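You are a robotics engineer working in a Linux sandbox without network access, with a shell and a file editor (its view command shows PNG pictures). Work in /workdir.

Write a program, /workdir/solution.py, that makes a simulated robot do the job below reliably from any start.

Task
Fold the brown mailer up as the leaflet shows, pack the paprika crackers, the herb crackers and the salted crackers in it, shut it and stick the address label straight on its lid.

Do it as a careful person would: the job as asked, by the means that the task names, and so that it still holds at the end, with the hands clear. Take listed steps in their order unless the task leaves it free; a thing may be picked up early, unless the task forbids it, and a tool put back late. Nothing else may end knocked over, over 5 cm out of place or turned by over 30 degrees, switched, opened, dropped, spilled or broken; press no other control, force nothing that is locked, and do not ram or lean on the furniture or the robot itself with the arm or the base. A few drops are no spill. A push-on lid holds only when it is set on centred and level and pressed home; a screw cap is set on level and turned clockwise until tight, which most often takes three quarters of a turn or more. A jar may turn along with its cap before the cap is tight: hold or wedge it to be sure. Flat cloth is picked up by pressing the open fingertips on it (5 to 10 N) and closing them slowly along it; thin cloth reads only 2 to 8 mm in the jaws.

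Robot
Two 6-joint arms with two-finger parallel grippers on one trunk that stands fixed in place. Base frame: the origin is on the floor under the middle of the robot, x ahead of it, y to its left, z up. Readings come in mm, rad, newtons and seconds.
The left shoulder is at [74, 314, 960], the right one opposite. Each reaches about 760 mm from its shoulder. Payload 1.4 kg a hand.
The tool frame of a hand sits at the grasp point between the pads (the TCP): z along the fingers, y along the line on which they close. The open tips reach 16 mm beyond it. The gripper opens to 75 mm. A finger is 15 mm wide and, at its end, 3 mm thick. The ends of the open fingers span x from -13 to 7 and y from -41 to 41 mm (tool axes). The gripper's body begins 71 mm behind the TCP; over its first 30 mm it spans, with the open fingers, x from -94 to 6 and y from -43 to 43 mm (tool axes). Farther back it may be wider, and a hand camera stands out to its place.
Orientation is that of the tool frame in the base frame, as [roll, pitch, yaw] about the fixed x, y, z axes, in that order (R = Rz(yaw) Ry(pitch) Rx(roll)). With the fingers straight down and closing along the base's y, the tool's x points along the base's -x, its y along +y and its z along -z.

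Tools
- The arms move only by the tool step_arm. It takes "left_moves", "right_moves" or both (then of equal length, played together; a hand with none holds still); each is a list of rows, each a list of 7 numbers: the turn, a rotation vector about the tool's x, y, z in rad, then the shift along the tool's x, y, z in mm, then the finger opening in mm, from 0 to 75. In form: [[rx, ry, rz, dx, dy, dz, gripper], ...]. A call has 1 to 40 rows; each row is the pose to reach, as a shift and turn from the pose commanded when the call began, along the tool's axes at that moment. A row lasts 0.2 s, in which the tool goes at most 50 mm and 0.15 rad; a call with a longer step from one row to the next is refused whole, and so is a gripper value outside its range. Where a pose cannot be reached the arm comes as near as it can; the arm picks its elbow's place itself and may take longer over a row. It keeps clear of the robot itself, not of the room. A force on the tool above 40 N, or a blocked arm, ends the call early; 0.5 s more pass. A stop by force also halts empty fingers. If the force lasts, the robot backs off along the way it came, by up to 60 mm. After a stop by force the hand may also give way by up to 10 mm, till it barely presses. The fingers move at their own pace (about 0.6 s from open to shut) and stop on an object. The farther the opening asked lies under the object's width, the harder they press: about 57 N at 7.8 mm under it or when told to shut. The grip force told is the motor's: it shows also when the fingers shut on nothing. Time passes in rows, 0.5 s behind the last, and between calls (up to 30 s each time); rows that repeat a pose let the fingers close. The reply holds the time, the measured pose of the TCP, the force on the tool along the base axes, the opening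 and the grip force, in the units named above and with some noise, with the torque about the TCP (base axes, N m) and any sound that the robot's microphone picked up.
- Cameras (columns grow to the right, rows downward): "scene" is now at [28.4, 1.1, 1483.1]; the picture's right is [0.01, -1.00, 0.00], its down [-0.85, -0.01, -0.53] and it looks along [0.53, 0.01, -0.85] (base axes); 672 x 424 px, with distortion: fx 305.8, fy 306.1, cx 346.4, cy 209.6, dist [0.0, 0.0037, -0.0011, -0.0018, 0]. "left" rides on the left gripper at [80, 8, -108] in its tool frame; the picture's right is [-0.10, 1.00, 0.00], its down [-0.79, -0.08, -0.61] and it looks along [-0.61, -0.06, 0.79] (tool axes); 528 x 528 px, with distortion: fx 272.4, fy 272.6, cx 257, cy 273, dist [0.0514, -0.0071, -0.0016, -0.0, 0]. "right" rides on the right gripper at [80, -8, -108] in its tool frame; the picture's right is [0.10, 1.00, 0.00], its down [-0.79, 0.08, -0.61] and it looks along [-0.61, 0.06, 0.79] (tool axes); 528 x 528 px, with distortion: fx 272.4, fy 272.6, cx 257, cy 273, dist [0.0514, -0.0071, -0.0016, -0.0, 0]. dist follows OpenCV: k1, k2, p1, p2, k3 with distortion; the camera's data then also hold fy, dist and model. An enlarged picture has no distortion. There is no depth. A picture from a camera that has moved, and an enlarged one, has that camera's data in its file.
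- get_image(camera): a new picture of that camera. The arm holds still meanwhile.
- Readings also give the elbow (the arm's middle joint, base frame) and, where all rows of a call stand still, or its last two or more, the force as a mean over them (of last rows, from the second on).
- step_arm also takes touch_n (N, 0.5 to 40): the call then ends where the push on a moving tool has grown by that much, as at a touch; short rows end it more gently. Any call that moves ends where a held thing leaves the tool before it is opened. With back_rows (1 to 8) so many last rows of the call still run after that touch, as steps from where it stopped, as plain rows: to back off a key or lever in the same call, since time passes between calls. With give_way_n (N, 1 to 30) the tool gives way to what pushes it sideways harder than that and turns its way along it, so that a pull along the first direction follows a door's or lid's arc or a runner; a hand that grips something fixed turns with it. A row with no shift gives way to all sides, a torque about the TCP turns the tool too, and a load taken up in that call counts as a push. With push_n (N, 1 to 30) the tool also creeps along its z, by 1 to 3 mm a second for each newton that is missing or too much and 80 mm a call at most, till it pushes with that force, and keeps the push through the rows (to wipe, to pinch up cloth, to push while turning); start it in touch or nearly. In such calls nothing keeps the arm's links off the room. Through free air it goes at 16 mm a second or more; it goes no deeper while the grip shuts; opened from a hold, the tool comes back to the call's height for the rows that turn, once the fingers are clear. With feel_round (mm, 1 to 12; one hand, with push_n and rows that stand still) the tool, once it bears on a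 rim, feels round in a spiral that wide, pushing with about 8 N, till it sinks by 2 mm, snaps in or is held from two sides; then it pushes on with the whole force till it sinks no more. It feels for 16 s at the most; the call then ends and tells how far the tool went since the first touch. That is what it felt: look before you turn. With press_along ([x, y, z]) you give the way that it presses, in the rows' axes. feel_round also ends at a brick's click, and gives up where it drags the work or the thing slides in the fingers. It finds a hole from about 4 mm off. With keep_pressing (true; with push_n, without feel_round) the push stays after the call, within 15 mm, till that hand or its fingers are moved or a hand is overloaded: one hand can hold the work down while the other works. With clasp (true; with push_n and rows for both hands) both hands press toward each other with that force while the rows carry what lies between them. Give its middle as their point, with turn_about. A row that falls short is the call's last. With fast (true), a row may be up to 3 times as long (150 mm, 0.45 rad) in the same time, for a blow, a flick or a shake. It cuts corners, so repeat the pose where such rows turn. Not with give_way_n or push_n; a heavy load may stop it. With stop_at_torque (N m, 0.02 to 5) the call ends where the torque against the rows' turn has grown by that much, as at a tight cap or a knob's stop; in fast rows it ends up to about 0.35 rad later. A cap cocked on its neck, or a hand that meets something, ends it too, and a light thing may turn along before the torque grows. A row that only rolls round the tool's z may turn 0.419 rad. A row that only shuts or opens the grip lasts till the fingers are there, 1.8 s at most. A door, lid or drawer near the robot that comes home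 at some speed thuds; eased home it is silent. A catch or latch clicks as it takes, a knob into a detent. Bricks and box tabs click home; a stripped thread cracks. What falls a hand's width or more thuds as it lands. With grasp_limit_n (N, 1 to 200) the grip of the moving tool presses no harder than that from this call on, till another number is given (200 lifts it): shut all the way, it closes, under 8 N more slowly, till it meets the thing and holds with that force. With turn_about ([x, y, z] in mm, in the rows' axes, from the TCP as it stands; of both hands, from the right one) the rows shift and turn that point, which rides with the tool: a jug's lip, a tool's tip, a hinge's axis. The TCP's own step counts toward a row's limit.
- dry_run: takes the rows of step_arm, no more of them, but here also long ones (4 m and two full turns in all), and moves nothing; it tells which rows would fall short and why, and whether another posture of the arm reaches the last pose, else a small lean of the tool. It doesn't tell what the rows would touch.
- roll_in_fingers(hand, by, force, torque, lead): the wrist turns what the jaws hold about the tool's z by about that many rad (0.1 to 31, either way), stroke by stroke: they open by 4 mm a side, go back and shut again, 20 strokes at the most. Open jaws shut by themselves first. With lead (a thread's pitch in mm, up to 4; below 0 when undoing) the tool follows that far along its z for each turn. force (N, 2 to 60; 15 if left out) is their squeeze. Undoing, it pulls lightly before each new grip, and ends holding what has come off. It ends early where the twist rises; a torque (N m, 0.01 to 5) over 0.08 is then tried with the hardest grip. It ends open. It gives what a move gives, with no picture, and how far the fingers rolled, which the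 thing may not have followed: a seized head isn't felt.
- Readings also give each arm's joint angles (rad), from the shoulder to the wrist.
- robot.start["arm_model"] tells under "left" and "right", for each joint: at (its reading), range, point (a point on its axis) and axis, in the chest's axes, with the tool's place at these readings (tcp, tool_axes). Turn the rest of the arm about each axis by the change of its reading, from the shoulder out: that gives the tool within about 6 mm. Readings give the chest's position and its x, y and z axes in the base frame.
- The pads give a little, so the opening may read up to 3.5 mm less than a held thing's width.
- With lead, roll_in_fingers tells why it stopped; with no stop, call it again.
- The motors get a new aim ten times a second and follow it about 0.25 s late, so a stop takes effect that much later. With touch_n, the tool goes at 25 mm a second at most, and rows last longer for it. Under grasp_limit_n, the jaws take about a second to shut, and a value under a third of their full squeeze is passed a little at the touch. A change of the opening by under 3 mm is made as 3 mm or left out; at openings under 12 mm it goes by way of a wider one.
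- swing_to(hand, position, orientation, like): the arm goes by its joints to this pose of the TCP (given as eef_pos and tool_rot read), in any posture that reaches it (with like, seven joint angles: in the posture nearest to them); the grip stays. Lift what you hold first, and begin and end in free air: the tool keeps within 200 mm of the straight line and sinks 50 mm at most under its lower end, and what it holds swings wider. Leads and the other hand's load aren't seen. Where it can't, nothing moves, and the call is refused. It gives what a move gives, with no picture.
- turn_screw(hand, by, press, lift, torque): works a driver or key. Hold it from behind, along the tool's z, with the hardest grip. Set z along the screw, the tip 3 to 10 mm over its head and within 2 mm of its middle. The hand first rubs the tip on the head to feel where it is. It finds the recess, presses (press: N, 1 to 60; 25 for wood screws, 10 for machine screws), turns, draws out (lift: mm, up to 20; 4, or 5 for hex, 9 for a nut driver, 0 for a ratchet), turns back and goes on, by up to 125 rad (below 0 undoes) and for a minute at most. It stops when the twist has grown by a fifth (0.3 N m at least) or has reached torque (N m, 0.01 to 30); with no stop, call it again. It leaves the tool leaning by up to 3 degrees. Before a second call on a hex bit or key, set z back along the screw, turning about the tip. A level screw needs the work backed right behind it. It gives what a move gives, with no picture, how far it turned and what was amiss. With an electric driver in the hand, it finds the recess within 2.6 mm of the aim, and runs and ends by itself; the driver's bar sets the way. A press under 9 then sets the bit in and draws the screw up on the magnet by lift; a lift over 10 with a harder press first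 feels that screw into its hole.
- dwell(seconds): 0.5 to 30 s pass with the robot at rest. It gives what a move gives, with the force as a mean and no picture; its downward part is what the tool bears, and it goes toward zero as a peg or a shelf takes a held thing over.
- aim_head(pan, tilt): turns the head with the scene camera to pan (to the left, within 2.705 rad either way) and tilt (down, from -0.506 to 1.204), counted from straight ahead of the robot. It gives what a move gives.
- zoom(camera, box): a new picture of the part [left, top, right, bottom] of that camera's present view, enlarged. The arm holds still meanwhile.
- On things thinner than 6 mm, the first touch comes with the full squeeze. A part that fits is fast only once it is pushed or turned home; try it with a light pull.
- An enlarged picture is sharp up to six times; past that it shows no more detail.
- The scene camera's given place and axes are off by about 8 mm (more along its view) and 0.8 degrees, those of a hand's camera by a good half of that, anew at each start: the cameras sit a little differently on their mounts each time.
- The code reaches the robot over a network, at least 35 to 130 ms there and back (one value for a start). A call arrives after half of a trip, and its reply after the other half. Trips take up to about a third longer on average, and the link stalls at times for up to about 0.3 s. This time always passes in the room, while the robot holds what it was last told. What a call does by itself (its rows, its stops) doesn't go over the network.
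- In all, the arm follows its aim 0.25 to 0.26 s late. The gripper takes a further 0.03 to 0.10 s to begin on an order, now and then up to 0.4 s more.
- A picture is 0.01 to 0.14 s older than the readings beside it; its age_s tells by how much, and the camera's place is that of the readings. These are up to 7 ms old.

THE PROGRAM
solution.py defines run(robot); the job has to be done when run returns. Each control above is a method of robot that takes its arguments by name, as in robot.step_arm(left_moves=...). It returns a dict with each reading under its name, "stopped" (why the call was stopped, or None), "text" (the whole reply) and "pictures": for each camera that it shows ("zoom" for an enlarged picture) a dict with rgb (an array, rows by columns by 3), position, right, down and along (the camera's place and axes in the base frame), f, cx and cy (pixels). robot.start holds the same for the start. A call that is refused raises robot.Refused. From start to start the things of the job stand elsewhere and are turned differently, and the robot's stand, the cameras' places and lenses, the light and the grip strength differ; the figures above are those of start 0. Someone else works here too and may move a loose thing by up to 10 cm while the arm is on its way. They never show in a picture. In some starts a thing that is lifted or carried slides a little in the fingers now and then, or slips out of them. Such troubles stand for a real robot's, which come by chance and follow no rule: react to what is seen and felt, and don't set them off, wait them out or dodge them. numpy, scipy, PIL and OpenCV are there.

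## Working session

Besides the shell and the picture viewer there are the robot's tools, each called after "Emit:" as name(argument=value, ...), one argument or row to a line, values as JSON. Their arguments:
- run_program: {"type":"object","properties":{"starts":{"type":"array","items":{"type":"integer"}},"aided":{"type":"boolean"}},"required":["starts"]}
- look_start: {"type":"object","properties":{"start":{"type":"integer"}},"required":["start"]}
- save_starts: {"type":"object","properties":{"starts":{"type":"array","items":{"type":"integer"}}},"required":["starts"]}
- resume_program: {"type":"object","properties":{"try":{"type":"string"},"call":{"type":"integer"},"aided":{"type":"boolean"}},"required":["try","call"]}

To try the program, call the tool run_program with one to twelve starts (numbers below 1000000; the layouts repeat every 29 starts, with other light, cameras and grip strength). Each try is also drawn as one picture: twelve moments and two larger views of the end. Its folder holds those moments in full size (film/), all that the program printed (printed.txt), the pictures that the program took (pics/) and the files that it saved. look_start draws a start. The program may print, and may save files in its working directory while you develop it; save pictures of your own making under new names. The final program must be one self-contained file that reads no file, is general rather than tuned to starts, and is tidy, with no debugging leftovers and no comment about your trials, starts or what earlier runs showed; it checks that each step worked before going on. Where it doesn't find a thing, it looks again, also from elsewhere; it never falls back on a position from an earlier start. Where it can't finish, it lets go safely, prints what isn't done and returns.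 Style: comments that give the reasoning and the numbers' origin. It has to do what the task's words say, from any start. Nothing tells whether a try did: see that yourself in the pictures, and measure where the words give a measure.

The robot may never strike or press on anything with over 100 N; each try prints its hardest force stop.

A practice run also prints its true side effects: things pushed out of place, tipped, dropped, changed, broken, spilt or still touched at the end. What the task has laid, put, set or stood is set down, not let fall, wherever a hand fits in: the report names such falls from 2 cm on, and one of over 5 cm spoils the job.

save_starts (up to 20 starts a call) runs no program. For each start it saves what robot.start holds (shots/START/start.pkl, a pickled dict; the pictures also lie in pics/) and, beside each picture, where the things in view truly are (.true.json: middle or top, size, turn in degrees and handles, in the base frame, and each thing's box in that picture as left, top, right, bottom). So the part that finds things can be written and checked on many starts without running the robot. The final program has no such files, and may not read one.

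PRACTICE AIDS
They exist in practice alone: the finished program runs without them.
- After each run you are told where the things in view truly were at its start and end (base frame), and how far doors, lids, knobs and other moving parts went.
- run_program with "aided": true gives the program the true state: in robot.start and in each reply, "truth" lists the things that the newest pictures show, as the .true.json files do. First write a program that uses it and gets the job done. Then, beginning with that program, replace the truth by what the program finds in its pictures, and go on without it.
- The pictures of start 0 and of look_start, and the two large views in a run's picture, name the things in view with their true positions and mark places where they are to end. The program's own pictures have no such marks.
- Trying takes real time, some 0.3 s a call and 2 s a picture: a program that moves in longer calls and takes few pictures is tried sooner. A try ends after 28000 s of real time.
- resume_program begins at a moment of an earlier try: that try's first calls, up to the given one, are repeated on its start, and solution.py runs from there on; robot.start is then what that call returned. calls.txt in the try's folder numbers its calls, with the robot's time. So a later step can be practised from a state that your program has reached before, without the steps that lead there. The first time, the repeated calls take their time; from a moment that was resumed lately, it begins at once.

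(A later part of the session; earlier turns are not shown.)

```bash
cd /workdir; cat m/a_geom.py m/b_mailer.py m/c_motion.py
```

```text
"""Fold the brown mailer, pack the three cracker boxes, shut it and label it.

The arms are soft and their readings are a few degrees off, so the program first
calibrates both arms and all cameras against the flat blank, whose shape it knows.
From then on it follows the mailer by fitting a folding model to enlarged scene
pictures, and gives every move in the mailer's own frame. Creased card springs back
by about half of its furthest fold, so most creases are bent well past their goal.

Units are mm, newtons and degrees; joint angles are in rad.
"""
from collections import namedtuple
from functools import partial

import cv2
import numpy as np
from scipy.optimize import least_squares
from scipy.sparse.csgraph import dijkstra
from scipy.spatial.transform import Rotation


class Trouble(Exception):
    """A step did not work out; the hands let go and it may be tried again."""


# ------------------------------------------------------------------ geometry

X, Y, Z = np.eye(3)
SIDE = {'left': 1, 'right': -1}
DOWN = np.diag([-1.0, 1.0, -1.0])  # fingers down, closing along y, camera toward the robot


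def other(hand):
    return 'left' if hand == 'right' else 'right'


def sin(deg):
    return np.sin(np.radians(deg))


def cos(deg):
    return np.cos(np.radians(deg))


def norm(v):
    return np.linalg.norm(v, axis=-1)


def unit(v):
    v = np.asarray(v, float)
    return v / norm(v)[..., None]


def transposed(R):
    return np.swapaxes(R, -1, -2)


def exp_rot(v):
    """Matrices of rotation vectors (rad)."""
    v = np.asarray(v, float)
    return Rotation.from_rotvec(v.reshape(-1, 3)).as_matrix().reshape(v.shape[:-1] + (3, 3))


def log_rot(R):
    """Rotation vectors (rad) of matrices."""
    return Rotation.from_matrix(R.reshape(-1, 3, 3)).as_rotvec().reshape(R.shape[:-1])


def rot(axis, deg):
    return exp_rot(unit(axis) * np.radians(deg)[..., None])


def frame(z, y):
    """Tool axes with the fingers along z, closing as nearly along y as they can."""
    z = unit(z)
    x = unit(np.cross(y, z))
    return np.stack([x, np.cross(z, x), z], -1)


def apply(R, v):
    return (R @ v[..., None])[..., 0]


def leaning(toward, tilt, spin):
    """Fingers down, spun about the vertical, the hand then leant over toward an azimuth."""
    return rot(Z, toward) @ rot(Y, tilt) @ rot(Z, spin - toward) @ DOWN


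def grid(*values):
    """All combinations of the values, one a row."""
    return np.stack(np.meshgrid(*values), -1).reshape(-1, len(values)).astype(float)


def newton_step(misses, size, scale):
    """One Gauss-Newton step on `misses`, which takes a batch of steps. Misses far beyond
    `scale` count for little. Returns the step, the misses left, and the normal matrix."""
    batch = misses(np.vstack([np.zeros(size), 0.01 * np.eye(size)]))
    slopes, step = (batch[1:] - batch[0]).T / 0.01, np.zeros(size)
    for _ in range(6):
        weighted = slopes.T / (1 + ((batch[0] + slopes @ step) / scale) ** 2)
        step = -np.linalg.solve(weighted @ slopes, weighted @ batch[0])
    return step, batch[0] + slopes @ step, weighted @ slopes


# A block is an obstacle: its middle, its axes and its half sizes.
Block = namedtuple('Block', 'centre axes half')


def block_gap(points, block):
    """Signed distance from points to a block."""
    d = np.abs((points - block.centre) @ block.axes) - block.half
    return norm(np.maximum(d, 0)) + np.minimum(d.max(-1), 0)


# ------------------------------------------------------------------ the arms

# Link sizes and joint ranges are those of robot.start["arm_model"]. The joints are
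# counted alike on both sides: yaw, shoulder, elbow, wrist pitch, wrist yaw, roll.
# The program's own tool point is the middle between the fingertips, 16 mm past the TCP.
TIP = 16.0
UPPER_ARM, FOREARM, WRIST, HAND = 264.0, np.array([245.0, 0, 60]), 74.0, np.array([44.0, 0, 166.3 + TIP])
AHEAD = np.array([[0, 0, 1.0], [0, 1, 0], [-1, 0, 0]])
LOWEST = np.array([-2.5, -1.54, -1.535, -1.536, -1.536, -2.06])
HIGHEST = np.array([2.5, 2.06, 1.48, 1.536, 1.536, 2.06])
TRUNK = Block(np.array([0, 0, 500.0]), np.eye(3), np.array([166, 700, 360.0]))  # the arms refuse to enter it


def shoulder(side):
    return np.array([60, 300.0 * side, 960])


def forward(side, q):
    """Fingertip point, tool axes, and a point and an axis of each joint."""
    q = np.asarray(q, float)
    R0 = exp_rot(Z * q[..., 0:1])
    R1 = R0 @ exp_rot(Y * q[..., 1:2])
    R2 = R1 @ exp_rot(Y * q[..., 2:3])
    R3 = R2 @ exp_rot(Y * q[..., 3:4])
    R = R3 @ exp_rot(Z * q[..., 4:5]) @ exp_rot(X * q[..., 5:6]) @ AHEAD
    p1 = shoulder(side) + 20 * R0[..., 0]
    p2 = p1 + UPPER_ARM * R1[..., 2]
    p3 = p2 + R2 @ FOREARM
    p4 = p3 + WRIST * R3[..., 0]
    points = np.stack([p1 - 20 * R0[..., 0], p1, p2, p3, p4, p4], -2)
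    axes = np.stack([R0[..., 2], R0[..., 1], R0[..., 1], R0[..., 1], R3[..., 2], R[..., 2]], -2)
    return p4 + R @ HAND, R, points, axes


def inverse(side, P, R):
    """Joint angles for a fingertip pose, and how far (rad) they stay from the nearest limit."""
    W = P - R @ HAND - shoulder(side)
    yaw = np.arctan2(W[..., 1], W[..., 0])
    L = exp_rot(-Z * yaw[..., None]) @ R
    pitch = (np.arctan2(-L[..., 2, 2], L[..., 0, 2]) + 1.8) % (2 * np.pi) - 1.8
    swing = np.arcsin(np.clip(L[..., 1, 2], -1, 1))
    T = exp_rot(-Z * swing[..., None]) @ exp_rot(-Y * pitch[..., None]) @ L
    out = np.hypot(W[..., 0], W[..., 1]) - 20 - WRIST * np.cos(pitch)
    up = W[..., 2] + WRIST * np.sin(pitch)
    fore = norm(FOREARM)
    stretch = (out ** 2 + up ** 2 - UPPER_ARM ** 2 - fore ** 2) / (2 * UPPER_ARM * fore)
    bend = np.arccos(np.clip(stretch, -1, 1))
    lift = np.arctan2(out, up) - np.arctan2(fore * np.sin(bend), UPPER_ARM + fore * np.cos(bend))
    elbow = bend - np.arctan2(FOREARM[0], FOREARM[2])
    q = np.stack([yaw, lift, elbow, pitch - lift - elbow, swing, np.arctan2(T[..., 2, 1], T[..., 1, 1])], -1)
    room = np.minimum(q - LOWEST, HIGHEST - q).min(-1)
    return q, np.minimum(room, np.minimum(bend - 0.3, (0.98 - stretch) * 5))  # a straight elbow is a limit too


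def robot_joints(side, q):
    """The seven angles by which the robot itself names this posture."""
    return [-side * q[0], q[1], 0.0, q[2] + np.pi / 2, q[3], np.pi / 2 + side * q[4], -side * q[5]]


def weight_torque(side, q):
    """Torque (N m) of the arm's own weight on each joint, from rough link masses."""
    P, R, points, axes = forward(side, q)
    middles = np.concatenate([(points[..., 1:4, :] + points[..., 2:5, :]) / 2, points[..., 4:5, :],
                              (P + R @ [-44, 0, -101])[..., None, :]], -2)
    borne = np.triu(np.ones((6, 5)), -1) * [1.5, 1.0, 0.45, 0.4, 0.7]
    lever = borne @ middles - borne.sum(1)[:, None] * points
    return (np.cross(lever, -9.81e-3 * Z) * axes).sum(-1)


# The hand as points and balls (x, y, z, radius) from the fingertips, measured in the scene
# camera's pictures. A finger is a wedge that widens toward -x; its y counts from the pad.
FINGER = np.array([(7, 0, z, 0) for z in np.linspace(0, -71, 6)]
                  + [(-6, 0, 0, 0), (-25, 0, -24, 0), (-47, 0, -46, 0), (-68, 0, -64, 0), (-94, 0, -73, 0),
                     (7, 3, 0, 0), (-6, 3, 0, 0), (7, 4.5, -15, 0), (-15, 4.5, -12, 0), (7, 6.5, -30, 0),
                     (-30, 6.5, -30, 0), (7, 15, -51, 0), (-52, 15, -51, 0)]
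                  + [(x, 25, -72, 0) for x in np.linspace(7, -94, 5)], float)
PALM = np.array([(x, y, -95, 9) for x in (-86, -65, -44, -23, -2) for y in (-37, -12, 12, 37)]
                + [(-44, 0, z, 30) for z in (-126, -151, -176, -201)]
                + [(x, 0, -136, 8) for x in (0, 20, 40, 60)] + [(80, 0, -128, 14)], float)
RADII = np.r_[np.zeros(2 * len(FINGER)), PALM[:, 3], 33, 33, 34, 34, [40] * 5]
FEW = np.r_[0, 5, 10, 20, 23, len(FINGER) + np.array([0, 5, 10, 20, 23]), 2 * len(FINGER):len(RADII)]
NEAR_TIP = np.r_[np.tile(norm(FINGER[:, :3]) < 35, 2), np.zeros(len(RADII) - 2 * len(FINGER), bool)]


def arm_balls(side, q, opening):
    """Middles of the balls (see RADII) that make up fingers, palm, wrist and forearm."""
    P, R, points, axes = forward(side, q)
    finger = FINGER[:, :3] + Y * np.asarray(opening)[..., None, None] / 2
    palm = np.broadcast_to(PALM[:, :3], finger.shape[:-2] + (len(PALM), 3))
    hand = P[..., None, :] + np.concatenate([finger, finger * [1, -1, 1], palm], -2) @ transposed(R)
    elbow, bend, wrist = (points[..., k, :] for k in (2, 3, 4))
    arm = ([wrist + axes[..., 4, :] * k for k in (47, 70)] + [bend, (bend + wrist) / 2]
           + [bend + (elbow - bend) * k for k in (0.12, 0.3, 0.5, 0.7, 1)])
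    return np.concatenate([hand, np.stack(arm, -2)], -2)


def hand_gap(P, R, opening, points):
    """Rough distance from a hand to the nearest of some points; each part is cut out by planes."""
    local = ((points - P[..., None, :]) @ R).astype(np.float32)
    x, y, z = local[..., 0], np.abs(local[..., 1]), local[..., 2]
    out = y - opening / 2
    parts = [(-out, z, -46 - z, x - 7, (-x - 6) * 0.746 + z * 0.665, (out - 3) * 0.98 + z * 0.2),  # finger's end
             (-out, z + 46, -87 - z, x - 7, -x - 95, (-x - 47) * 0.5 + (z + 46) * 0.867, out - 25,
              (out - 13) * 0.9 + (z + 46) * 0.43),  # finger's root
             (x - 7, -x - 95, y - 46, z + 87, -104 - z),  # rail
             (np.hypot(x + 44, y) - 30, z + 104, -215 - z),  # motor
             (np.abs(x - 80) - 15, y - 22, np.abs(z + 124) - 16),  # camera
             (x - 70, -x - 15, y - 9, np.abs(z + 136) - 8)]  # its stem
    return np.min([np.maximum.reduce(part) for part in parts], 0).min(-1)


# ------------------------------------------------------------------ the mailer

# The mailer's frame: origin on the table under the middle of the base, x toward the lid,
# y to the left. All sizes were measured in pictures of the flat blank.
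CARD = 2.8  # thickness; the creases lie in the card's middle plane
WALL_X, SIDE_Y, LID_X, TUCK_X = 56.5, 98.2, 114.5, 223.7  # where the main creases run on the blank

# A panel hangs on its parent by a crease through `crease`, and lies in direction `away` from it.
Panel = namedtuple('Panel', 'parent crease away outline')


def rectangle(x0, x1, y0, y1):
    return [(x0, y0), (x1, y0), (x1, y1), (x0, y1)]


def with_mirror(half):
    return half + [(x, -y) for x, y in half[::-1] if y]


def make_panels():
    panels = {
        'base': Panel(None, None, None, rectangle(-WALL_X, WALL_X, -SIDE_Y, SIDE_Y)),
        'front': Panel('base', (-WALL_X, 0), (-1, 0), with_mirror(
            [(-WALL_X, 95.5), (-114, 95.5), (-114, 10.5), (-108.6, 9), (-104.9, 5.2), (-103.5, 0)])),
        'back': Panel('base', (WALL_X, 0), (1, 0), rectangle(WALL_X, LID_X, -95.5, 95.5)),
        'lid': Panel('back', (LID_X, 0), (1, 0), rectangle(LID_X, TUCK_X, -87.7, 87.7)),
        'tuck': Panel('lid', (TUCK_X, 0), (1, 0), with_mirror(
            [(TUCK_X, -82.2), (254.5, -82.2), (262.5, -80.6), (269.3, -76), (273.9, -69.2), (275.5, -61)]))}
    ear = [(59.3, 94.8), (112, 94.8), (110.3, 123.4), (96.3, 147.7), (62.8, 147.7), (59.3, 144.5)]
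    inner = [(-53.5, 163), (53.5, 163), (50.8, 219.6), (40.5, 219.6), (38.5, 222.5), (20, 222.5), (18, 219.6),
             (-18, 219.6), (-20, 222.5), (-38.5, 222.5), (-40.5, 219.6), (-50.8, 219.6)]
    wing = [(117, 86), (217.2, 86), (200.3, 136.1), (163.5, 136.1), (147.8, 126.4), (131.3, 113.3), (123.5, 105),
            (117, 96)]
    for hand, s in SIDE.items():
        for name, parent, crease, outline, flip in (
                ('front ear', 'front', 94.8, ear, -1), ('back ear', 'back', 94.8, ear, 1),
                ('outer', 'base', SIDE_Y, rectangle(-58, 58, SIDE_Y, 156.3), 1),
                ('top', hand + ' outer', 156.3, rectangle(-54, 54, 156.3, 163), 1),
                ('inner', hand + ' top', 163, inner, 1), ('wing', 'lid', 86, wing, 1)):
            panels[f'{hand} {name}'] = Panel(parent, (0, s * crease), (0, s),
                                             [(flip * x, s * y) for x, y in outline][::flip * s])
    return panels


PANELS = make_panels()  # outlines run anticlockwise
BLANK = np.array(with_mirror([
    (-103.5, 0), (-104.9, 5.2), (-108.6, 9), (-114, 10.5), (-114, 95.5), (-112, 96), (-110.3, 123.4),
    (-96.3, 147.7), (-62.8, 147.7), (-59.3, 144.5), (-58, 144.5), (-58, 157.3), (-53.5, 157.3), (-50.8, 219.6),
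    (-40.5, 219.6), (-38.5, 222.5), (-20, 222.5), (-18, 219.6), (18, 219.6), (20, 222.5), (38.5, 222.5),
    (40.5, 219.6), (50.8, 219.6), (53.5, 157.3), (58, 157.3), (58, 144.5), (59.3, 144.5), (62.8, 147.7),
    (96.3, 147.7), (110.3, 123.4), (112, 96), (117, 96), (119.5, 99), (123.5, 105), (131.3, 113.3),
    (147.8, 126.4), (163.5, 136.1), (200.3, 136.1), (217.2, 87.7), (223.7, 87.7), (223.7, 82.2), (254.5, 82.2),
    (262.5, 80.6), (269.3, 76), (273.9, 69.2), (275.5, 61)]))[::-1]


def folded(angles):
    """For each panel the turn and shift that take its flat points (x, y, 0) to the mailer's frame."""
    poses = {'base': (np.eye(3), CARD / 2 * Z)}
    for name, panel in PANELS.items():
        if panel.parent:
            R, t = poses[panel.parent]
            crease = np.array([*panel.crease, 0.0])
            turn = rot([panel.away[1], -panel.away[0], 0], angles.get(name, 0.0))
            poses[name] = R @ turn, t + apply(R, crease - turn @ crease)
    return poses


def edge_points(outline, step):
    """Points along the longer edges of an outline, clear of its corners, with their outward normals."""
    points, normals = [], []
    outline = np.asarray(outline, float)
    for a, b in zip(outline, np.roll(outline, -1, 0)):
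        length = norm(b - a)
        if length >= 7:
            count, along = max(1, int((length - 4) / step)), (b - a) / length
            points += [[*(a + along * (2 + (length - 4) * (k + 0.5) / count)), 0] for k in range(count)]
            normals += [[along[1], -along[0], 0]] * count
    return np.array(points), np.array(normals)


def cover(outline):
    """Points on and in an outline, dense enough that no finger passes between them."""
    outline = np.array(outline, np.float32)
    low, high = outline.min(0), outline.max(0)
    rim = [np.linspace(a, b, int(norm(b - a) / 7) + 1, endpoint=False)
           for a, b in zip(outline, np.roll(outline, -1, 0))]
    inside = [(x, y) for x in np.arange(low[0] + 7, high[0] - 3, 14) for y in np.arange(low[1] + 7, high[1] - 3, 14)
              if cv2.pointPolygonTest(outline, (float(x), float(y)), False) > 0]
    return np.pad(np.vstack(rim + inside), ((0, 0), (0, 1)))


COVER = {name: cover(panel.outline) for name, panel in PANELS.items()}


def card_points(angles, skip=()):
    return np.vstack([COVER[name] @ R.T + t for name, (R, t) in folded(angles).items() if name not in skip])


# ------------------------------------------------------------------ moving

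# A waypoint: fingertip point, tool axes, opening, and the force (N) and moment (N m) that
# the hand is to put on the card, all in the mailer's frame. None keeps what was before.
< truncated lines 327-368 >
...ing(P, newtons):
    """Bear down on P in small steps; a sudden load would trip the force stop."""
    return [at(P, force=-f * Z) for f in np.linspace(0, newtons, int(newtons / 2.5) + 2)]


def read_joints(side, P, R):
    return inverse(side, np.asarray(P) + TIP * R[:, 2], R)[0]


def park_joints(side):
    """High, and out of the scene camera's view of the table."""
    return np.radians([8 * side, -5, 0, 58, 12 * side, 0])


def tcp_poses(side, q):
    P, R, _, _ = forward(side, q)
    return P - TIP * R[..., 2], R


def joint_steps(side, q0, q1):
    """Joint angles from q0 to q1 in as few rows as step_arm's limits (50 mm, 0.15 rad) allow."""
    count = 1
    while True:
        q = np.linspace(q0, q1, count + 1)
        P, R = tcp_poses(side, q)
        over = max(norm(np.diff(P, axis=0)).max() / 48, norm(log_rot(transposed(R[:-1]) @ R[1:])).max() / 0.145,
                   np.abs(q[1] - q[0]).max() / 0.25)
        if over <= 1:
            return q[1:]
        count = max(count + 1, int(count * over))


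class Arm:
    def __init__(self, side):
        self.side = side
        self.offset, self.sag, self.shift, self.tilt = np.zeros(6), np.zeros(6), np.zeros(3), np.eye(3)  # calibrated
        self.row = None  # the last row played
        self.burden = 0.0  # radius of what the hand carries
        self.lost = False  # a stop has reset the robot's command, so it is known only roughly

    def error(self, q):
        """True joint angles less those read."""
        return self.offset + self.sag * weight_torque(self.side, q)

    def to_room(self, points):
        """The arm's foot sits a little off its stated place."""
        return (points - shoulder(self.side)) @ self.tilt.T + shoulder(self.side) + self.shift

    def pose(self, q):
        P, R, _, _ = forward(self.side, q)
        return self.to_room(P), self.tilt @ R

    def balls(self, q, opening):
        return self.to_room(arm_balls(self.side, q, opening))

    def solve(self, P, R):
        foot = shoulder(self.side)
        return inverse(self.side, (P - self.shift - foot) @ self.tilt + foot, self.tilt.T @ R)

    def rest_at(self, command, opening):
        self.row = Row(command, command + self.error(command), opening, np.zeros(6), NO_LOAD)

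    def deflection(self, q, wrench):
        """How far the joints give way while the fingertips put this force and moment on something."""
        P, _, points, axes = forward(self.side, q)
        torque = apply(np.cross(axes, P[..., None, :] - points), wrench[..., :3]) / 1000 + apply(axes, wrench[..., 3:])
        return torque / STIFFNESS

    def rows_to(self, last, q, opening, drag, load=NO_LOAD, wrench=NO_LOAD):
        """Rows that end truly at q; the command leads by friction and by the wrench's deflection."""
        lead = (FRICTION + BACKLASH) * drag + self.deflection(q, wrench) - self.error(q)
        command = np.clip(q + lead, LOWEST + 0.005, HIGHEST - 0.005)
        return [Row(c, q, opening, drag, load) for c in joint_steps(self.side, last.command, command)]

    def joints_for(self, P, R):
        """Inverse kinematics that, at a joint's limit, keeps the point and gives up a little of the turn."""
        q, room = self.solve(P, R)
        if room < 0.07:
            def miss(joints):
                there, axes = self.pose(joints)
                return np.r_[there - P, 30 * log_rot(axes @ R.T)]
            low, high = LOWEST + [0, 0, 0.5, 0, 0, 0] + 0.06, HIGHEST - 0.06
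            fit = least_squares(miss, np.clip(q, low + 1e-3, high - 1e-3), bounds=(low, high), max_nfev=15)
            if norm(fit.fun[:3]) > 4 or norm(fit.fun[3:]) > 30 * np.radians(14):
                raise Trouble('a pose is out of reach')
            q = fit.x
        return q


class Hands:
    """Both arms, moved in the frame of the mailer, and the room that they have to keep clear of."""

    def __init__(self, robot):
        self.robot, self.reply = robot, robot.start
        self.arms = {hand: Arm(side) for hand, side in SIDE.items()}
        for hand, arm in self.arms.items():
            arm.rest_at(self.reading(hand), self.width(hand))
        self.table_z, self.edge_x = TABLE_Z, 0.0
        self.things = {}  # obstacles, as blocks
        self.angles = dict.fromkeys(list(PANELS)[1:], 0.0)
        self.place = np.zeros(3)  # x, y and turn of the mailer
        self.pitch = 0.0  # by this the mailer is tipped up about its back crease
        self.holds = dict.fromkeys(SIDE)  # the panel that each hand grips
        self.heard = ''
        self.margin = 0.0  # extra distance to keep from the trunk

    @property
    def origin(self):
        return np.array([*self.place[:2], self.table_z])

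    @property
    def axes(self):
        return rot(Z, self.place[2])

    @property
    def edge_line(self):
        """A point of the table's edge and its direction, in the mailer's frame."""
        return self.axes[0] * (self.edge_x - self.place[0]), self.axes[1]

    def card(self):
        return (card_points(self.angles) - WALL_X * X) @ rot(Y, self.pitch).T + WALL_X * X

    def reading(self, hand):
        R = Rotation.from_euler('xyz', self.reply[hand + '_tool_rot']).as_matrix()
        return read_joints(SIDE[hand], self.reply[hand + '_eef_pos'], R)

    def width(self, hand):
        return self.reply[hand + '_grip_width']

    def aim(self, hand):
        """The waypoint that the hand was last sent to, without its load."""
        arm = self.arms[hand]
        return self.waypoint(hand, arm.row.q, arm.row.opening)

    def waypoint(self, hand, q, opening):
        P, R = self.arms[hand].pose(q)
        return at(self.axes.T @ (P - self.origin), self.axes.T @ R, opening)

    def joints_for(self, hand, way):
        return self.arms[hand].joints_for(self.origin + self.axes @ way.P, self.axes @ way.R)

    def rows_along(self, hand, ways, step, turn):
        arm = self.arms[hand]
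        rows, last = [arm.row], self.aim(hand)._replace(load=arm.row.load)
        for way in ways:
            way = filled(way, last)
            twist = log_rot(last.R.T @ way.R)
            count = int(np.ceil(max(1, norm(way.P - last.P) / step, norm(twist) / turn,
                                    norm(way.load[:3] - last.load[:3]) / 5)))
            for k in np.arange(1, count + 1) / count:
                q = self.joints_for(hand, at(last.P + k * (way.P - last.P), last.R @ exp_rot(k * twist)))
                drag = np.clip(rows[-1].drag + (q - rows[-1].q) / np.radians(0.08), -1, 1)
                load = last.load + k * (way.load - last.load)
                rows += arm.rows_to(rows[-1], q, way.opening, drag, load, (load.reshape(2, 3) @ self.axes.T).ravel())
            last = way
        return rows[1:]

    def go(self, ways, step=35, turn=0.11, **options):
        """Straight lines through each hand's waypoints, at most `step` mm and `turn` rad a row."""
        self.play({hand: self.rows_along(hand, way, step, turn) for hand, way in ways.items()}, **options)

    def play(self, rows, **options):
        count = max(len(r) for r in rows.values())
        rows = {hand: r + r[-1:] * (count - len(r)) for hand, r in rows.items()}
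        for start in range(0, count, 40):
            part = {hand: r[start:start + 40] for hand, r in rows.items()}
            for _ in range(4):
                part = self.send(part, options)
                if not part:
                    break
            else:
                raise Trouble('the move keeps being stopped')

    def send(self, rows, options):
        """One call of step_arm; returns the rows still to play if a harmless stop cut it short."""
        moves = {}
        for hand, part in rows.items():
            P, R = tcp_poses(SIDE[hand], np.array([row.command for row in [self.arms[hand].row] + part]))
            moves[hand + '_moves'] = np.c_[log_rot(R[0].T @ R[1:]), (P[1:] - P[0]) @ R[0],
                                           np.clip([row.opening for row in part], 0, 75)].tolist()
        began = self.reply['time']
        try:
            self.reply = self.robot.step_arm(**moves, **options)
        except self.robot.Refused as refusal:
            raise Trouble(f'a move was refused: {refusal}')
        self.heard += ' '.join(line for line in self.reply['text'].split('\n') if line.startswith('heard'))
        stop = self.reply['stopped']
        if not stop and any('out of reach' in key for key in self.reply):
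            self.margin += 8  # the robot guards its trunk more widely than was thought
            stop = 'a pose is out of reach'
        if not stop:
            for hand, part in rows.items():
                self.arms[hand].row = part[-1]
            return None
        # Any stop resets both hands' commands to where they are. Find the row it came in.
        miss = sum(norm(np.array([row.q for row in part]) - self.true_joints(hand)) for hand, part in rows.items())
        done = int(np.argmin(miss[:max(1, int((self.reply['time'] - began) / 0.2))]))
        for hand, arm in self.arms.items():
            was = rows[hand][done] if hand in rows else arm.row
            arm.rest_at(self.reading(hand), was.opening)
            arm.lost = True
            rows[hand] = rows[hand][done:] if hand in rows else [was] * (len(miss) - done)
        # Card that slides between open fingers is taken for a lost load; that is harmless.
        if 'left the tool' not in stop or any(self.arms[hand].burden for hand in rows):
            raise Trouble(f'the arm was stopped: {stop}')
        for hand, arm in self.arms.items():
            lead_in = joint_steps(arm.side, arm.row.command, rows[hand][0].command)
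            rows[hand] = [rows[hand][0]._replace(command=c) for c in lead_in] + rows[hand][1:]
        count = min(40, max(len(r) for r in rows.values()))
        return {hand: (r + r[-1:] * count)[:count] for hand, r in rows.items()}

    def carry(self, hand, place, way=None):
        """Slide the mailer to a new place, by the hand that holds it at this waypoint."""
        way, steps = way or self.aim(hand), np.linspace(self.place - place, 0, 4)[1:]
        self.place = np.array(place)
        self.go({hand: [shifted(turned(way, rot(Z, turn), 0), [x, y, 0] @ self.axes) for x, y, turn in steps]}, 15, 0.05)

    def true_joints(self, hand):
        q = self.reading(hand)
        return q + self.arms[hand].error(q)

    def swing(self, hand, command):
        """An absolute move; after it the robot's command is known exactly again."""
        arm = self.arms[hand]
        P, R = tcp_poses(arm.side, command)
        self.reply = self.robot.swing_to(hand=hand, position=P.tolist(), like=robot_joints(arm.side, command),
                                         orientation=Rotation.from_matrix(R).as_euler('xyz').tolist())
        arm.rest_at(command, arm.row.opening)
        arm.lost = False

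    def room_gap(self, balls, table=True):
        """Least distance from arm balls to trunk, things and table (which the fingertips may touch)."""
        gaps = [block_gap(balls, TRUNK) - self.margin] + [block_gap(balls, block) for block in self.things.values()]
        if table:
            top = Block(np.array([self.edge_x + 400, 0, self.table_z - 40]), np.eye(3), np.array([400, 900, 43]))
            gaps.append(np.where(NEAR_TIP, 99, block_gap(balls, top)))
        return (np.min(gaps, 0) - RADII).min(-1)

    def clearance(self, hand, q, opening, card):
        """Least distance from an arm in postures q to the room, the other arm and points of the card."""
        arm, second = self.arms[hand], self.arms[other(hand)]
        balls, card = arm.balls(q, opening), card @ self.axes.T + self.origin
        forearm = (norm(balls[..., -9:, None, :] - card[::5]).min(-1) - RADII[-9:]).min(-1)
        P, R = arm.pose(q)
        gaps = [self.room_gap(balls), arms_gap(balls, second.balls(second.row.q, second.row.opening)),
                hand_gap(P, R, opening, card), forearm]
        if arm.burden:
            gaps.append(norm(P[..., None, :] - card).min(-1) - arm.burden)
        return np.min(gaps, 0)

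    def find_way(self, hand, goal, opening):
        """Postures that lead to the goal: straight if that is clear, else over a few nearby ones."""
        side, start, card = SIDE[hand], self.arms[hand].row.q, self.card()
        along = np.linspace(0, 1, 14)[:, None]
        direct = self.clearance(hand, start + along * (goal - start), opening, card)
        if direct[1:-1].min() >= min(25, direct[0], direct[-1]) and direct[3:-3].min() > 15:
            return [goal]
        nodes = [start, goal, park_joints(side)]
        for q in (start, goal):
            P, R, _, _ = forward(side, q)
            near = [50 * Z, -60 * R[:, 2], 120 * Z - 30 * R[:, 2], 60 * Z + 70 * side * Y, 90 * Z - 70 * X,
                    200 * Z - 60 * X]
            joints, room = inverse(side, P + np.array(near), R)
            nodes += list(joints[room > 0.07])
        nodes = np.array(nodes)
        cost = np.zeros((len(nodes), len(nodes)))
        for i, j in zip(*np.triu_indices(len(nodes), 1)):
            q = nodes[i] + along * (nodes[j] - nodes[i])
            gap = self.clearance(hand, q, opening, card[::2])
            length = norm(np.diff(forward(side, q)[0], axis=0)).sum() + 60 * np.abs(nodes[j] - nodes[i]).max()
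            cost[i, j] = 20 + length * (1 + np.mean(np.maximum(0, 25 - gap) ** 2) / 15 + 50 * (gap[1:-1].min() < 3))
        onward = dijkstra(cost, directed=False, indices=1, return_predecessors=True)[1]
        way = [onward[0]]
        while way[-1] != 1:
            way.append(onward[way[-1]])
        return nodes[way]

    def transit_rows(self, hand, way):
        arm = self.arms[hand]
        goal = park_joints(arm.side) if way is None else self.joints_for(hand, way)
        opening = arm.row.opening if way is None or way.opening is None else way.opening
        rows = [arm.row]
        postures = self.find_way(hand, goal, max(opening, arm.row.opening))
        for k, q in enumerate(postures):
            rows += arm.rows_to(rows[-1], q, opening if k >= len(postures) - 2 else arm.row.opening,
                                np.sign(q - rows[-1].q))
        return rows[1:]

    def move(self, hand, way=None):
        """Bring a hand through free air to a waypoint, or with none to its parking place."""
        arm = self.arms[hand]
        self.play({hand: self.transit_rows(hand, way)})
        if arm.lost:
            try:
                self.swing(hand, arm.row.command)
            except self.robot.Refused:
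                pass  # the next transit tries again

    def park(self):
        for hand, arm in self.arms.items():
            if arm.lost or np.abs(arm.row.q - park_joints(arm.side)).max() > 0.1:
                self.move(hand)


def arms_gap(one, two):
    """Distance between two arms, less 10 mm for the corners that their balls leave out."""
    gaps = norm(one[..., FEW, None, :] - two[..., None, FEW, :]) - RADII[FEW, None] - RADII[FEW]
    return gaps.min((-1, -2)) - 10
```

```bash
cd /workdir; sed -n 1,50p m/c_motion.py; cat m/d_vision.py
```

```text
# ------------------------------------------------------------------ moving

# A waypoint: fingertip point, tool axes, opening, and the force (N) and moment (N m) that
# the hand is to put on the card, all in the mailer's frame. None keeps what was before.
At = namedtuple('At', 'P R opening load')
# One row of a move: the joints to command, the true joints they lead to, the opening,
# on which side of its friction each joint sits (-1 to 1), and the load.
Row = namedtuple('Row', 'command q opening drag load')

# Friction stops each joint this far short of its command, and the motors act as springs
# (N m per rad); both come from comparing commands with readings.
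FRICTION = np.radians([0.12, 0.71, 0.45, 0.33, 0.41, 0.28])
BACKLASH = np.radians([0.11, 0.03, 0, 0, 0, 0.03])  # by this the true joint trails its reading as well
STIFFNESS = np.array([80.0, 80, 80, 10, 10, 10])
NO_LOAD = np.zeros(6)


def at(P=None, R=None, opening=None, force=(0, 0, 0), moment=(0, 0, 0)):
    return At(None if P is None else np.asarray(P, float), R, opening, np.r_[force, moment].astype(float))


def loaded(way, force=(0, 0, 0), moment=(0, 0, 0)):
    return at(*way[:3], force, moment)


def opened(way, opening):
    return way._replace(opening=opening)


def filled(way, last):
    return At(*(old if new is None else new for old, new in zip(last, way)))


def turned(way, R, about):
    return way._replace(P=about + R @ (way.P - about), R=R @ way.R)


def shifted(way, by):
    return way._replace(P=way.P + by)


def drawn_back(way, by, opening=None):
    return at(way.P - by * way.R[:, 2], way.R, way.opening if opening is None else opening)


def pressing(P, newtons):
    """Bear down on P in small steps; a sudden load would trip the force stop."""
    return [at(P, force=-f * Z) for f in np.linspace(0, newtons, int(newtons / 2.5) + 2)]


# ------------------------------------------------------------------ pictures

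TABLE_Z = 740.0  # a usual worktop; calibration refines it


class View:
    """A picture with its camera's place P and axes R (right, down, along)."""

    def __init__(self, picture):
        self.rgb = picture['rgb']
        self.P = np.array(picture['position'], float)
        self.R = Rotation.from_matrix(np.stack([picture[k] for k in ('right', 'down', 'along')], 1)).as_matrix()
        self.focal = np.array([picture['f'], picture.get('fy', picture['f'])])
        self.middle = np.array([picture['cx'], picture['cy']])
        self.dist = picture.get('dist')
        self.size = np.array(self.rgb.shape[1::-1])

    def project(self, points, P=None, R=None):
        d = (points - (self.P if P is None else P)) @ (self.R if R is None else R)
        depth = np.maximum(d[..., 2], 1e-3)
        x, y = d[..., 0] / depth, d[..., 1] / depth
        if self.dist is not None:
            k1, k2, p1, p2, k3 = self.dist
            r2 = np.minimum(x * x + y * y, 3)  # the polynomial means nothing outside the picture
            gain = 1 + k1 * r2 + k2 * r2 ** 2 + k3 * r2 ** 3
            x, y = (x * gain + 2 * p1 * x * y + p2 * (r2 + 2 * x * x),
                    y * gain + p1 * (r2 + 2 * y * y) + 2 * p2 * x * y)
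        return np.stack([x, y], -1) * self.focal + self.middle

    def sees(self, pixels, margin=3):
        return ((pixels >= margin) & (pixels < self.size - margin)).all(-1)

    def logs(self, blur=0.7):
        """Logarithms of the colours: their differences do not depend on how bright the light is."""
        return np.log(cv2.GaussianBlur(self.rgb.astype(np.float32), (0, 0), blur) + 4)


def sample(image, pixels):
    """An image read at a 2-d array of pixel positions; NaN outside it."""
    pixels = np.clip(pixels, -1e4, 1e4).astype(np.float32)
    return cv2.remap(image, pixels[..., 0], pixels[..., 1], cv2.INTER_LINEAR, borderValue=(np.nan,) * 3)


class TopView:
    """An image of the scene camera's redrawn as seen from straight above, true at one height."""

    def __init__(self, view, image, height, middle=(520, 0), half=(380, 640), mm=3.0):
        self.corner, self.mm = np.subtract(middle[:2], half), mm
        x, y = np.mgrid[0:2 * half[0]:mm, 0:2 * half[1]:mm] + self.corner[:, None, None]
        self.x, self.y = x, y
        self.image = sample(image, view.project(np.dstack([x, y, np.full_like(x, height)])))

    def match(self, outline, turns, hole=None, band=12):
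        """Where the image is highest just inside an outline and lowest just outside it: x, y, turn; the contrast."""
        image, best = np.nan_to_num(self.image), (None, -np.inf)
        width = int(band / self.mm)
        for turn in turns:
            shapes = [shape @ rot(Z, turn)[:2, :2].T / self.mm for shape in (outline, hole) if shape is not None]
            low = shapes[0].min(0) - width - 1
            mask = np.zeros((shapes[0].max(0) + width + 2 - low).astype(int), np.uint8)
            for shape, value in zip(shapes, (1, 0)):
                cv2.fillPoly(mask, [np.round((shape - low)[:, ::-1] * 16).astype(np.int32)], value, shift=4)
            brush = np.ones((2 * width + 1,) * 2, np.uint8)
            inside, outside = mask - cv2.erode(mask, brush), cv2.dilate(mask, brush) - mask
            pattern = (inside / inside.sum() - outside / outside.sum()).astype(np.float32)
            _, score, _, spot = cv2.minMaxLoc(cv2.matchTemplate(image, pattern, cv2.TM_CCORR))
            if score > best[1]:
                best = np.r_[self.corner + (spot[::-1] - low) * self.mm, turn], score
        return best


def centred(length, width):
    return np.array(rectangle(-length / 2, length / 2, -width / 2, width / 2))


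def find_blank(view, table_z):
    """The card's red is about twice its blue, the table's about the same as its blue."""
    logs = view.logs()
    top = TopView(view, np.clip(logs[..., 0] - logs[..., 2], 0, 0.7), table_z, mm=4.0)
    place, contrast = top.match(BLANK, range(-45, 46, 2))
    return place if contrast > 0.2 else None


def find_table_edge(view, table_z):
    """The top is brighter than its front face: find the last line right across at which it gets brighter."""
    top = TopView(view, view.logs(0.5).min(-1), table_z, (350, 0), (170, 450), 1.0)
    rise = np.nanpercentile(top.image[6:] - top.image[:-6], 30, axis=1)
    peaks = np.nonzero((rise[1:-1] > 0.03) & (rise[1:-1] >= rise[:-2]) & (rise[1:-1] > rise[2:]))[0]
    return top.x[peaks[-1] + 4, 0] if len(peaks) else None


TRAY = np.array([260.0, 170, 22])  # as high as the boxes on it
FEEDER = np.array([118.0, 120, 75])
FEEDER_BEHIND = 43.0  # from the label's middle to the feeder's
LABEL = np.array([80.0, 60])
CRACKERS = np.array([74.0, 42, 18])


def darkness(view):
    """1 for black and for strong colours, 0 for the table."""
    weakest = view.logs().min(-1)
    return np.clip((np.percentile(weakest, 90) - weakest - 0.3) / 0.5, 0, 1).astype(np.float32)


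def find_tray(view, table_z, edge_x):
    top = TopView(view, darkness(view), table_z + 10, mm=4.0)
    top.image[top.x < edge_x] = 0
    place, contrast = top.match(centred(*TRAY[:2]), range(-90, 90, 3))
    return place if contrast > 0.5 else None


def find_feeder(view, table_z, edge_x):
    """The place of the white label that sticks out of the black feeder, to some millimetres."""
    top = TopView(view, darkness(view), table_z + FEEDER[2])
    top.image[top.x < edge_x] = 0
    place, contrast = top.match(centred(*FEEDER[:2]) + [FEEDER_BEHIND, 0], range(-40, 41, 3), centred(*LABEL))
    return place if contrast > 0.35 else None


def fit_rectangle(view, image, place, size, height, reach=10):
    """Move a level rectangle till its sides lie where the image falls off outward; and the share that do."""
    rim, out = edge_points(centred(*size), 4)
    for reach in (reach, 5, 2.5):
        steps = np.arange(-reach - 1, reach + 1.01, 0.25)
        line = (rim[:, None] + steps[:, None] * out[:, None]) @ rot(Z, place[2]).T + [*place[:2], height]
        values = np.nan_to_num(sample(image, view.project(line)))
        fall = values[:, :-8] - values[:, 8:]
        found = fall.max(1) > 0.4 * np.percentile(fall.max(1), 75)
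        offset = steps[4:-4][fall.argmax(1)][found]
        slopes = np.c_[out[:, :2], np.radians(np.cross(rim, out)[:, 2])][found]
        step, left, _ = newton_step(lambda x: np.c_[x @ slopes.T - offset, x * 0.01], 3, reach / 5)
        place = place + np.r_[rot(Z, place[2])[:2, :2] @ step[:2], step[2]]
    return place, np.sum(np.abs(left[:-3]) < 1) / len(rim)


def cracker_colour(view, name):
    """How strongly each pixel shows this box's colour; the brown card stays under 0.1."""
    red, green, blue = np.moveaxis(np.log(np.exp(view.logs()) + 12), -1, 0)  # the 12 calms the dark tray's noise
    return {'paprika': red - green - 0.6 * np.maximum(green - blue, 0) - 0.15,
            'herb': green - np.maximum(red, blue), 'salted': blue - red}[name].astype(np.float32)


def find_crackers(view, name, top_z, edge_x, **area):
    """Place and turn (of the long side) of a box that lies flat with its top at top_z; None if there is none."""
    top = TopView(view, cracker_colour(view, name), top_z, mm=1.0, **area)
    mask = ((top.image > 0.25) & (top.x > edge_x)).astype(np.uint8)
    mask = cv2.morphologyEx(cv2.morphologyEx(mask, cv2.MORPH_OPEN, np.ones((2, 2))), cv2.MORPH_CLOSE, np.ones((9, 9)))
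    blobs = [cv2.convexHull(c) for c in cv2.findContours(mask, cv2.RETR_EXTERNAL, cv2.CHAIN_APPROX_NONE)[0]]
    blobs = [blob for blob in blobs if 0.5 < cv2.contourArea(blob) / CRACKERS[0] / CRACKERS[1] < 1.9]
    if not blobs:
        return None
    hull = max(blobs, key=cv2.contourArea)[:, 0, ::-1] + top.corner - 0.5
    # The sides that face the camera widen the blob, so its two far edges place the box.
    toward = (view.P[:2] - hull.mean(0)) * CRACKERS[2] / (view.P[2] - top_z)
    best = None
    for turn in np.arange(-90, 90, 1.0):
        axes = rot(Z, turn)[:2, :2]
        local, side = hull @ axes, toward @ axes
        excess = np.ptp(local, axis=0) - CRACKERS[:2]
        misfit = np.abs(excess - np.clip(excess, 0, np.abs(side))).sum() + 0.3 * excess.sum()
        middle = np.where(side < 0, local.max(0) - CRACKERS[:2] / 2, local.min(0) + CRACKERS[:2] / 2)
        if best is None or misfit < best[0]:
            best = misfit, np.r_[axes @ middle, turn]
    return best[1]
```

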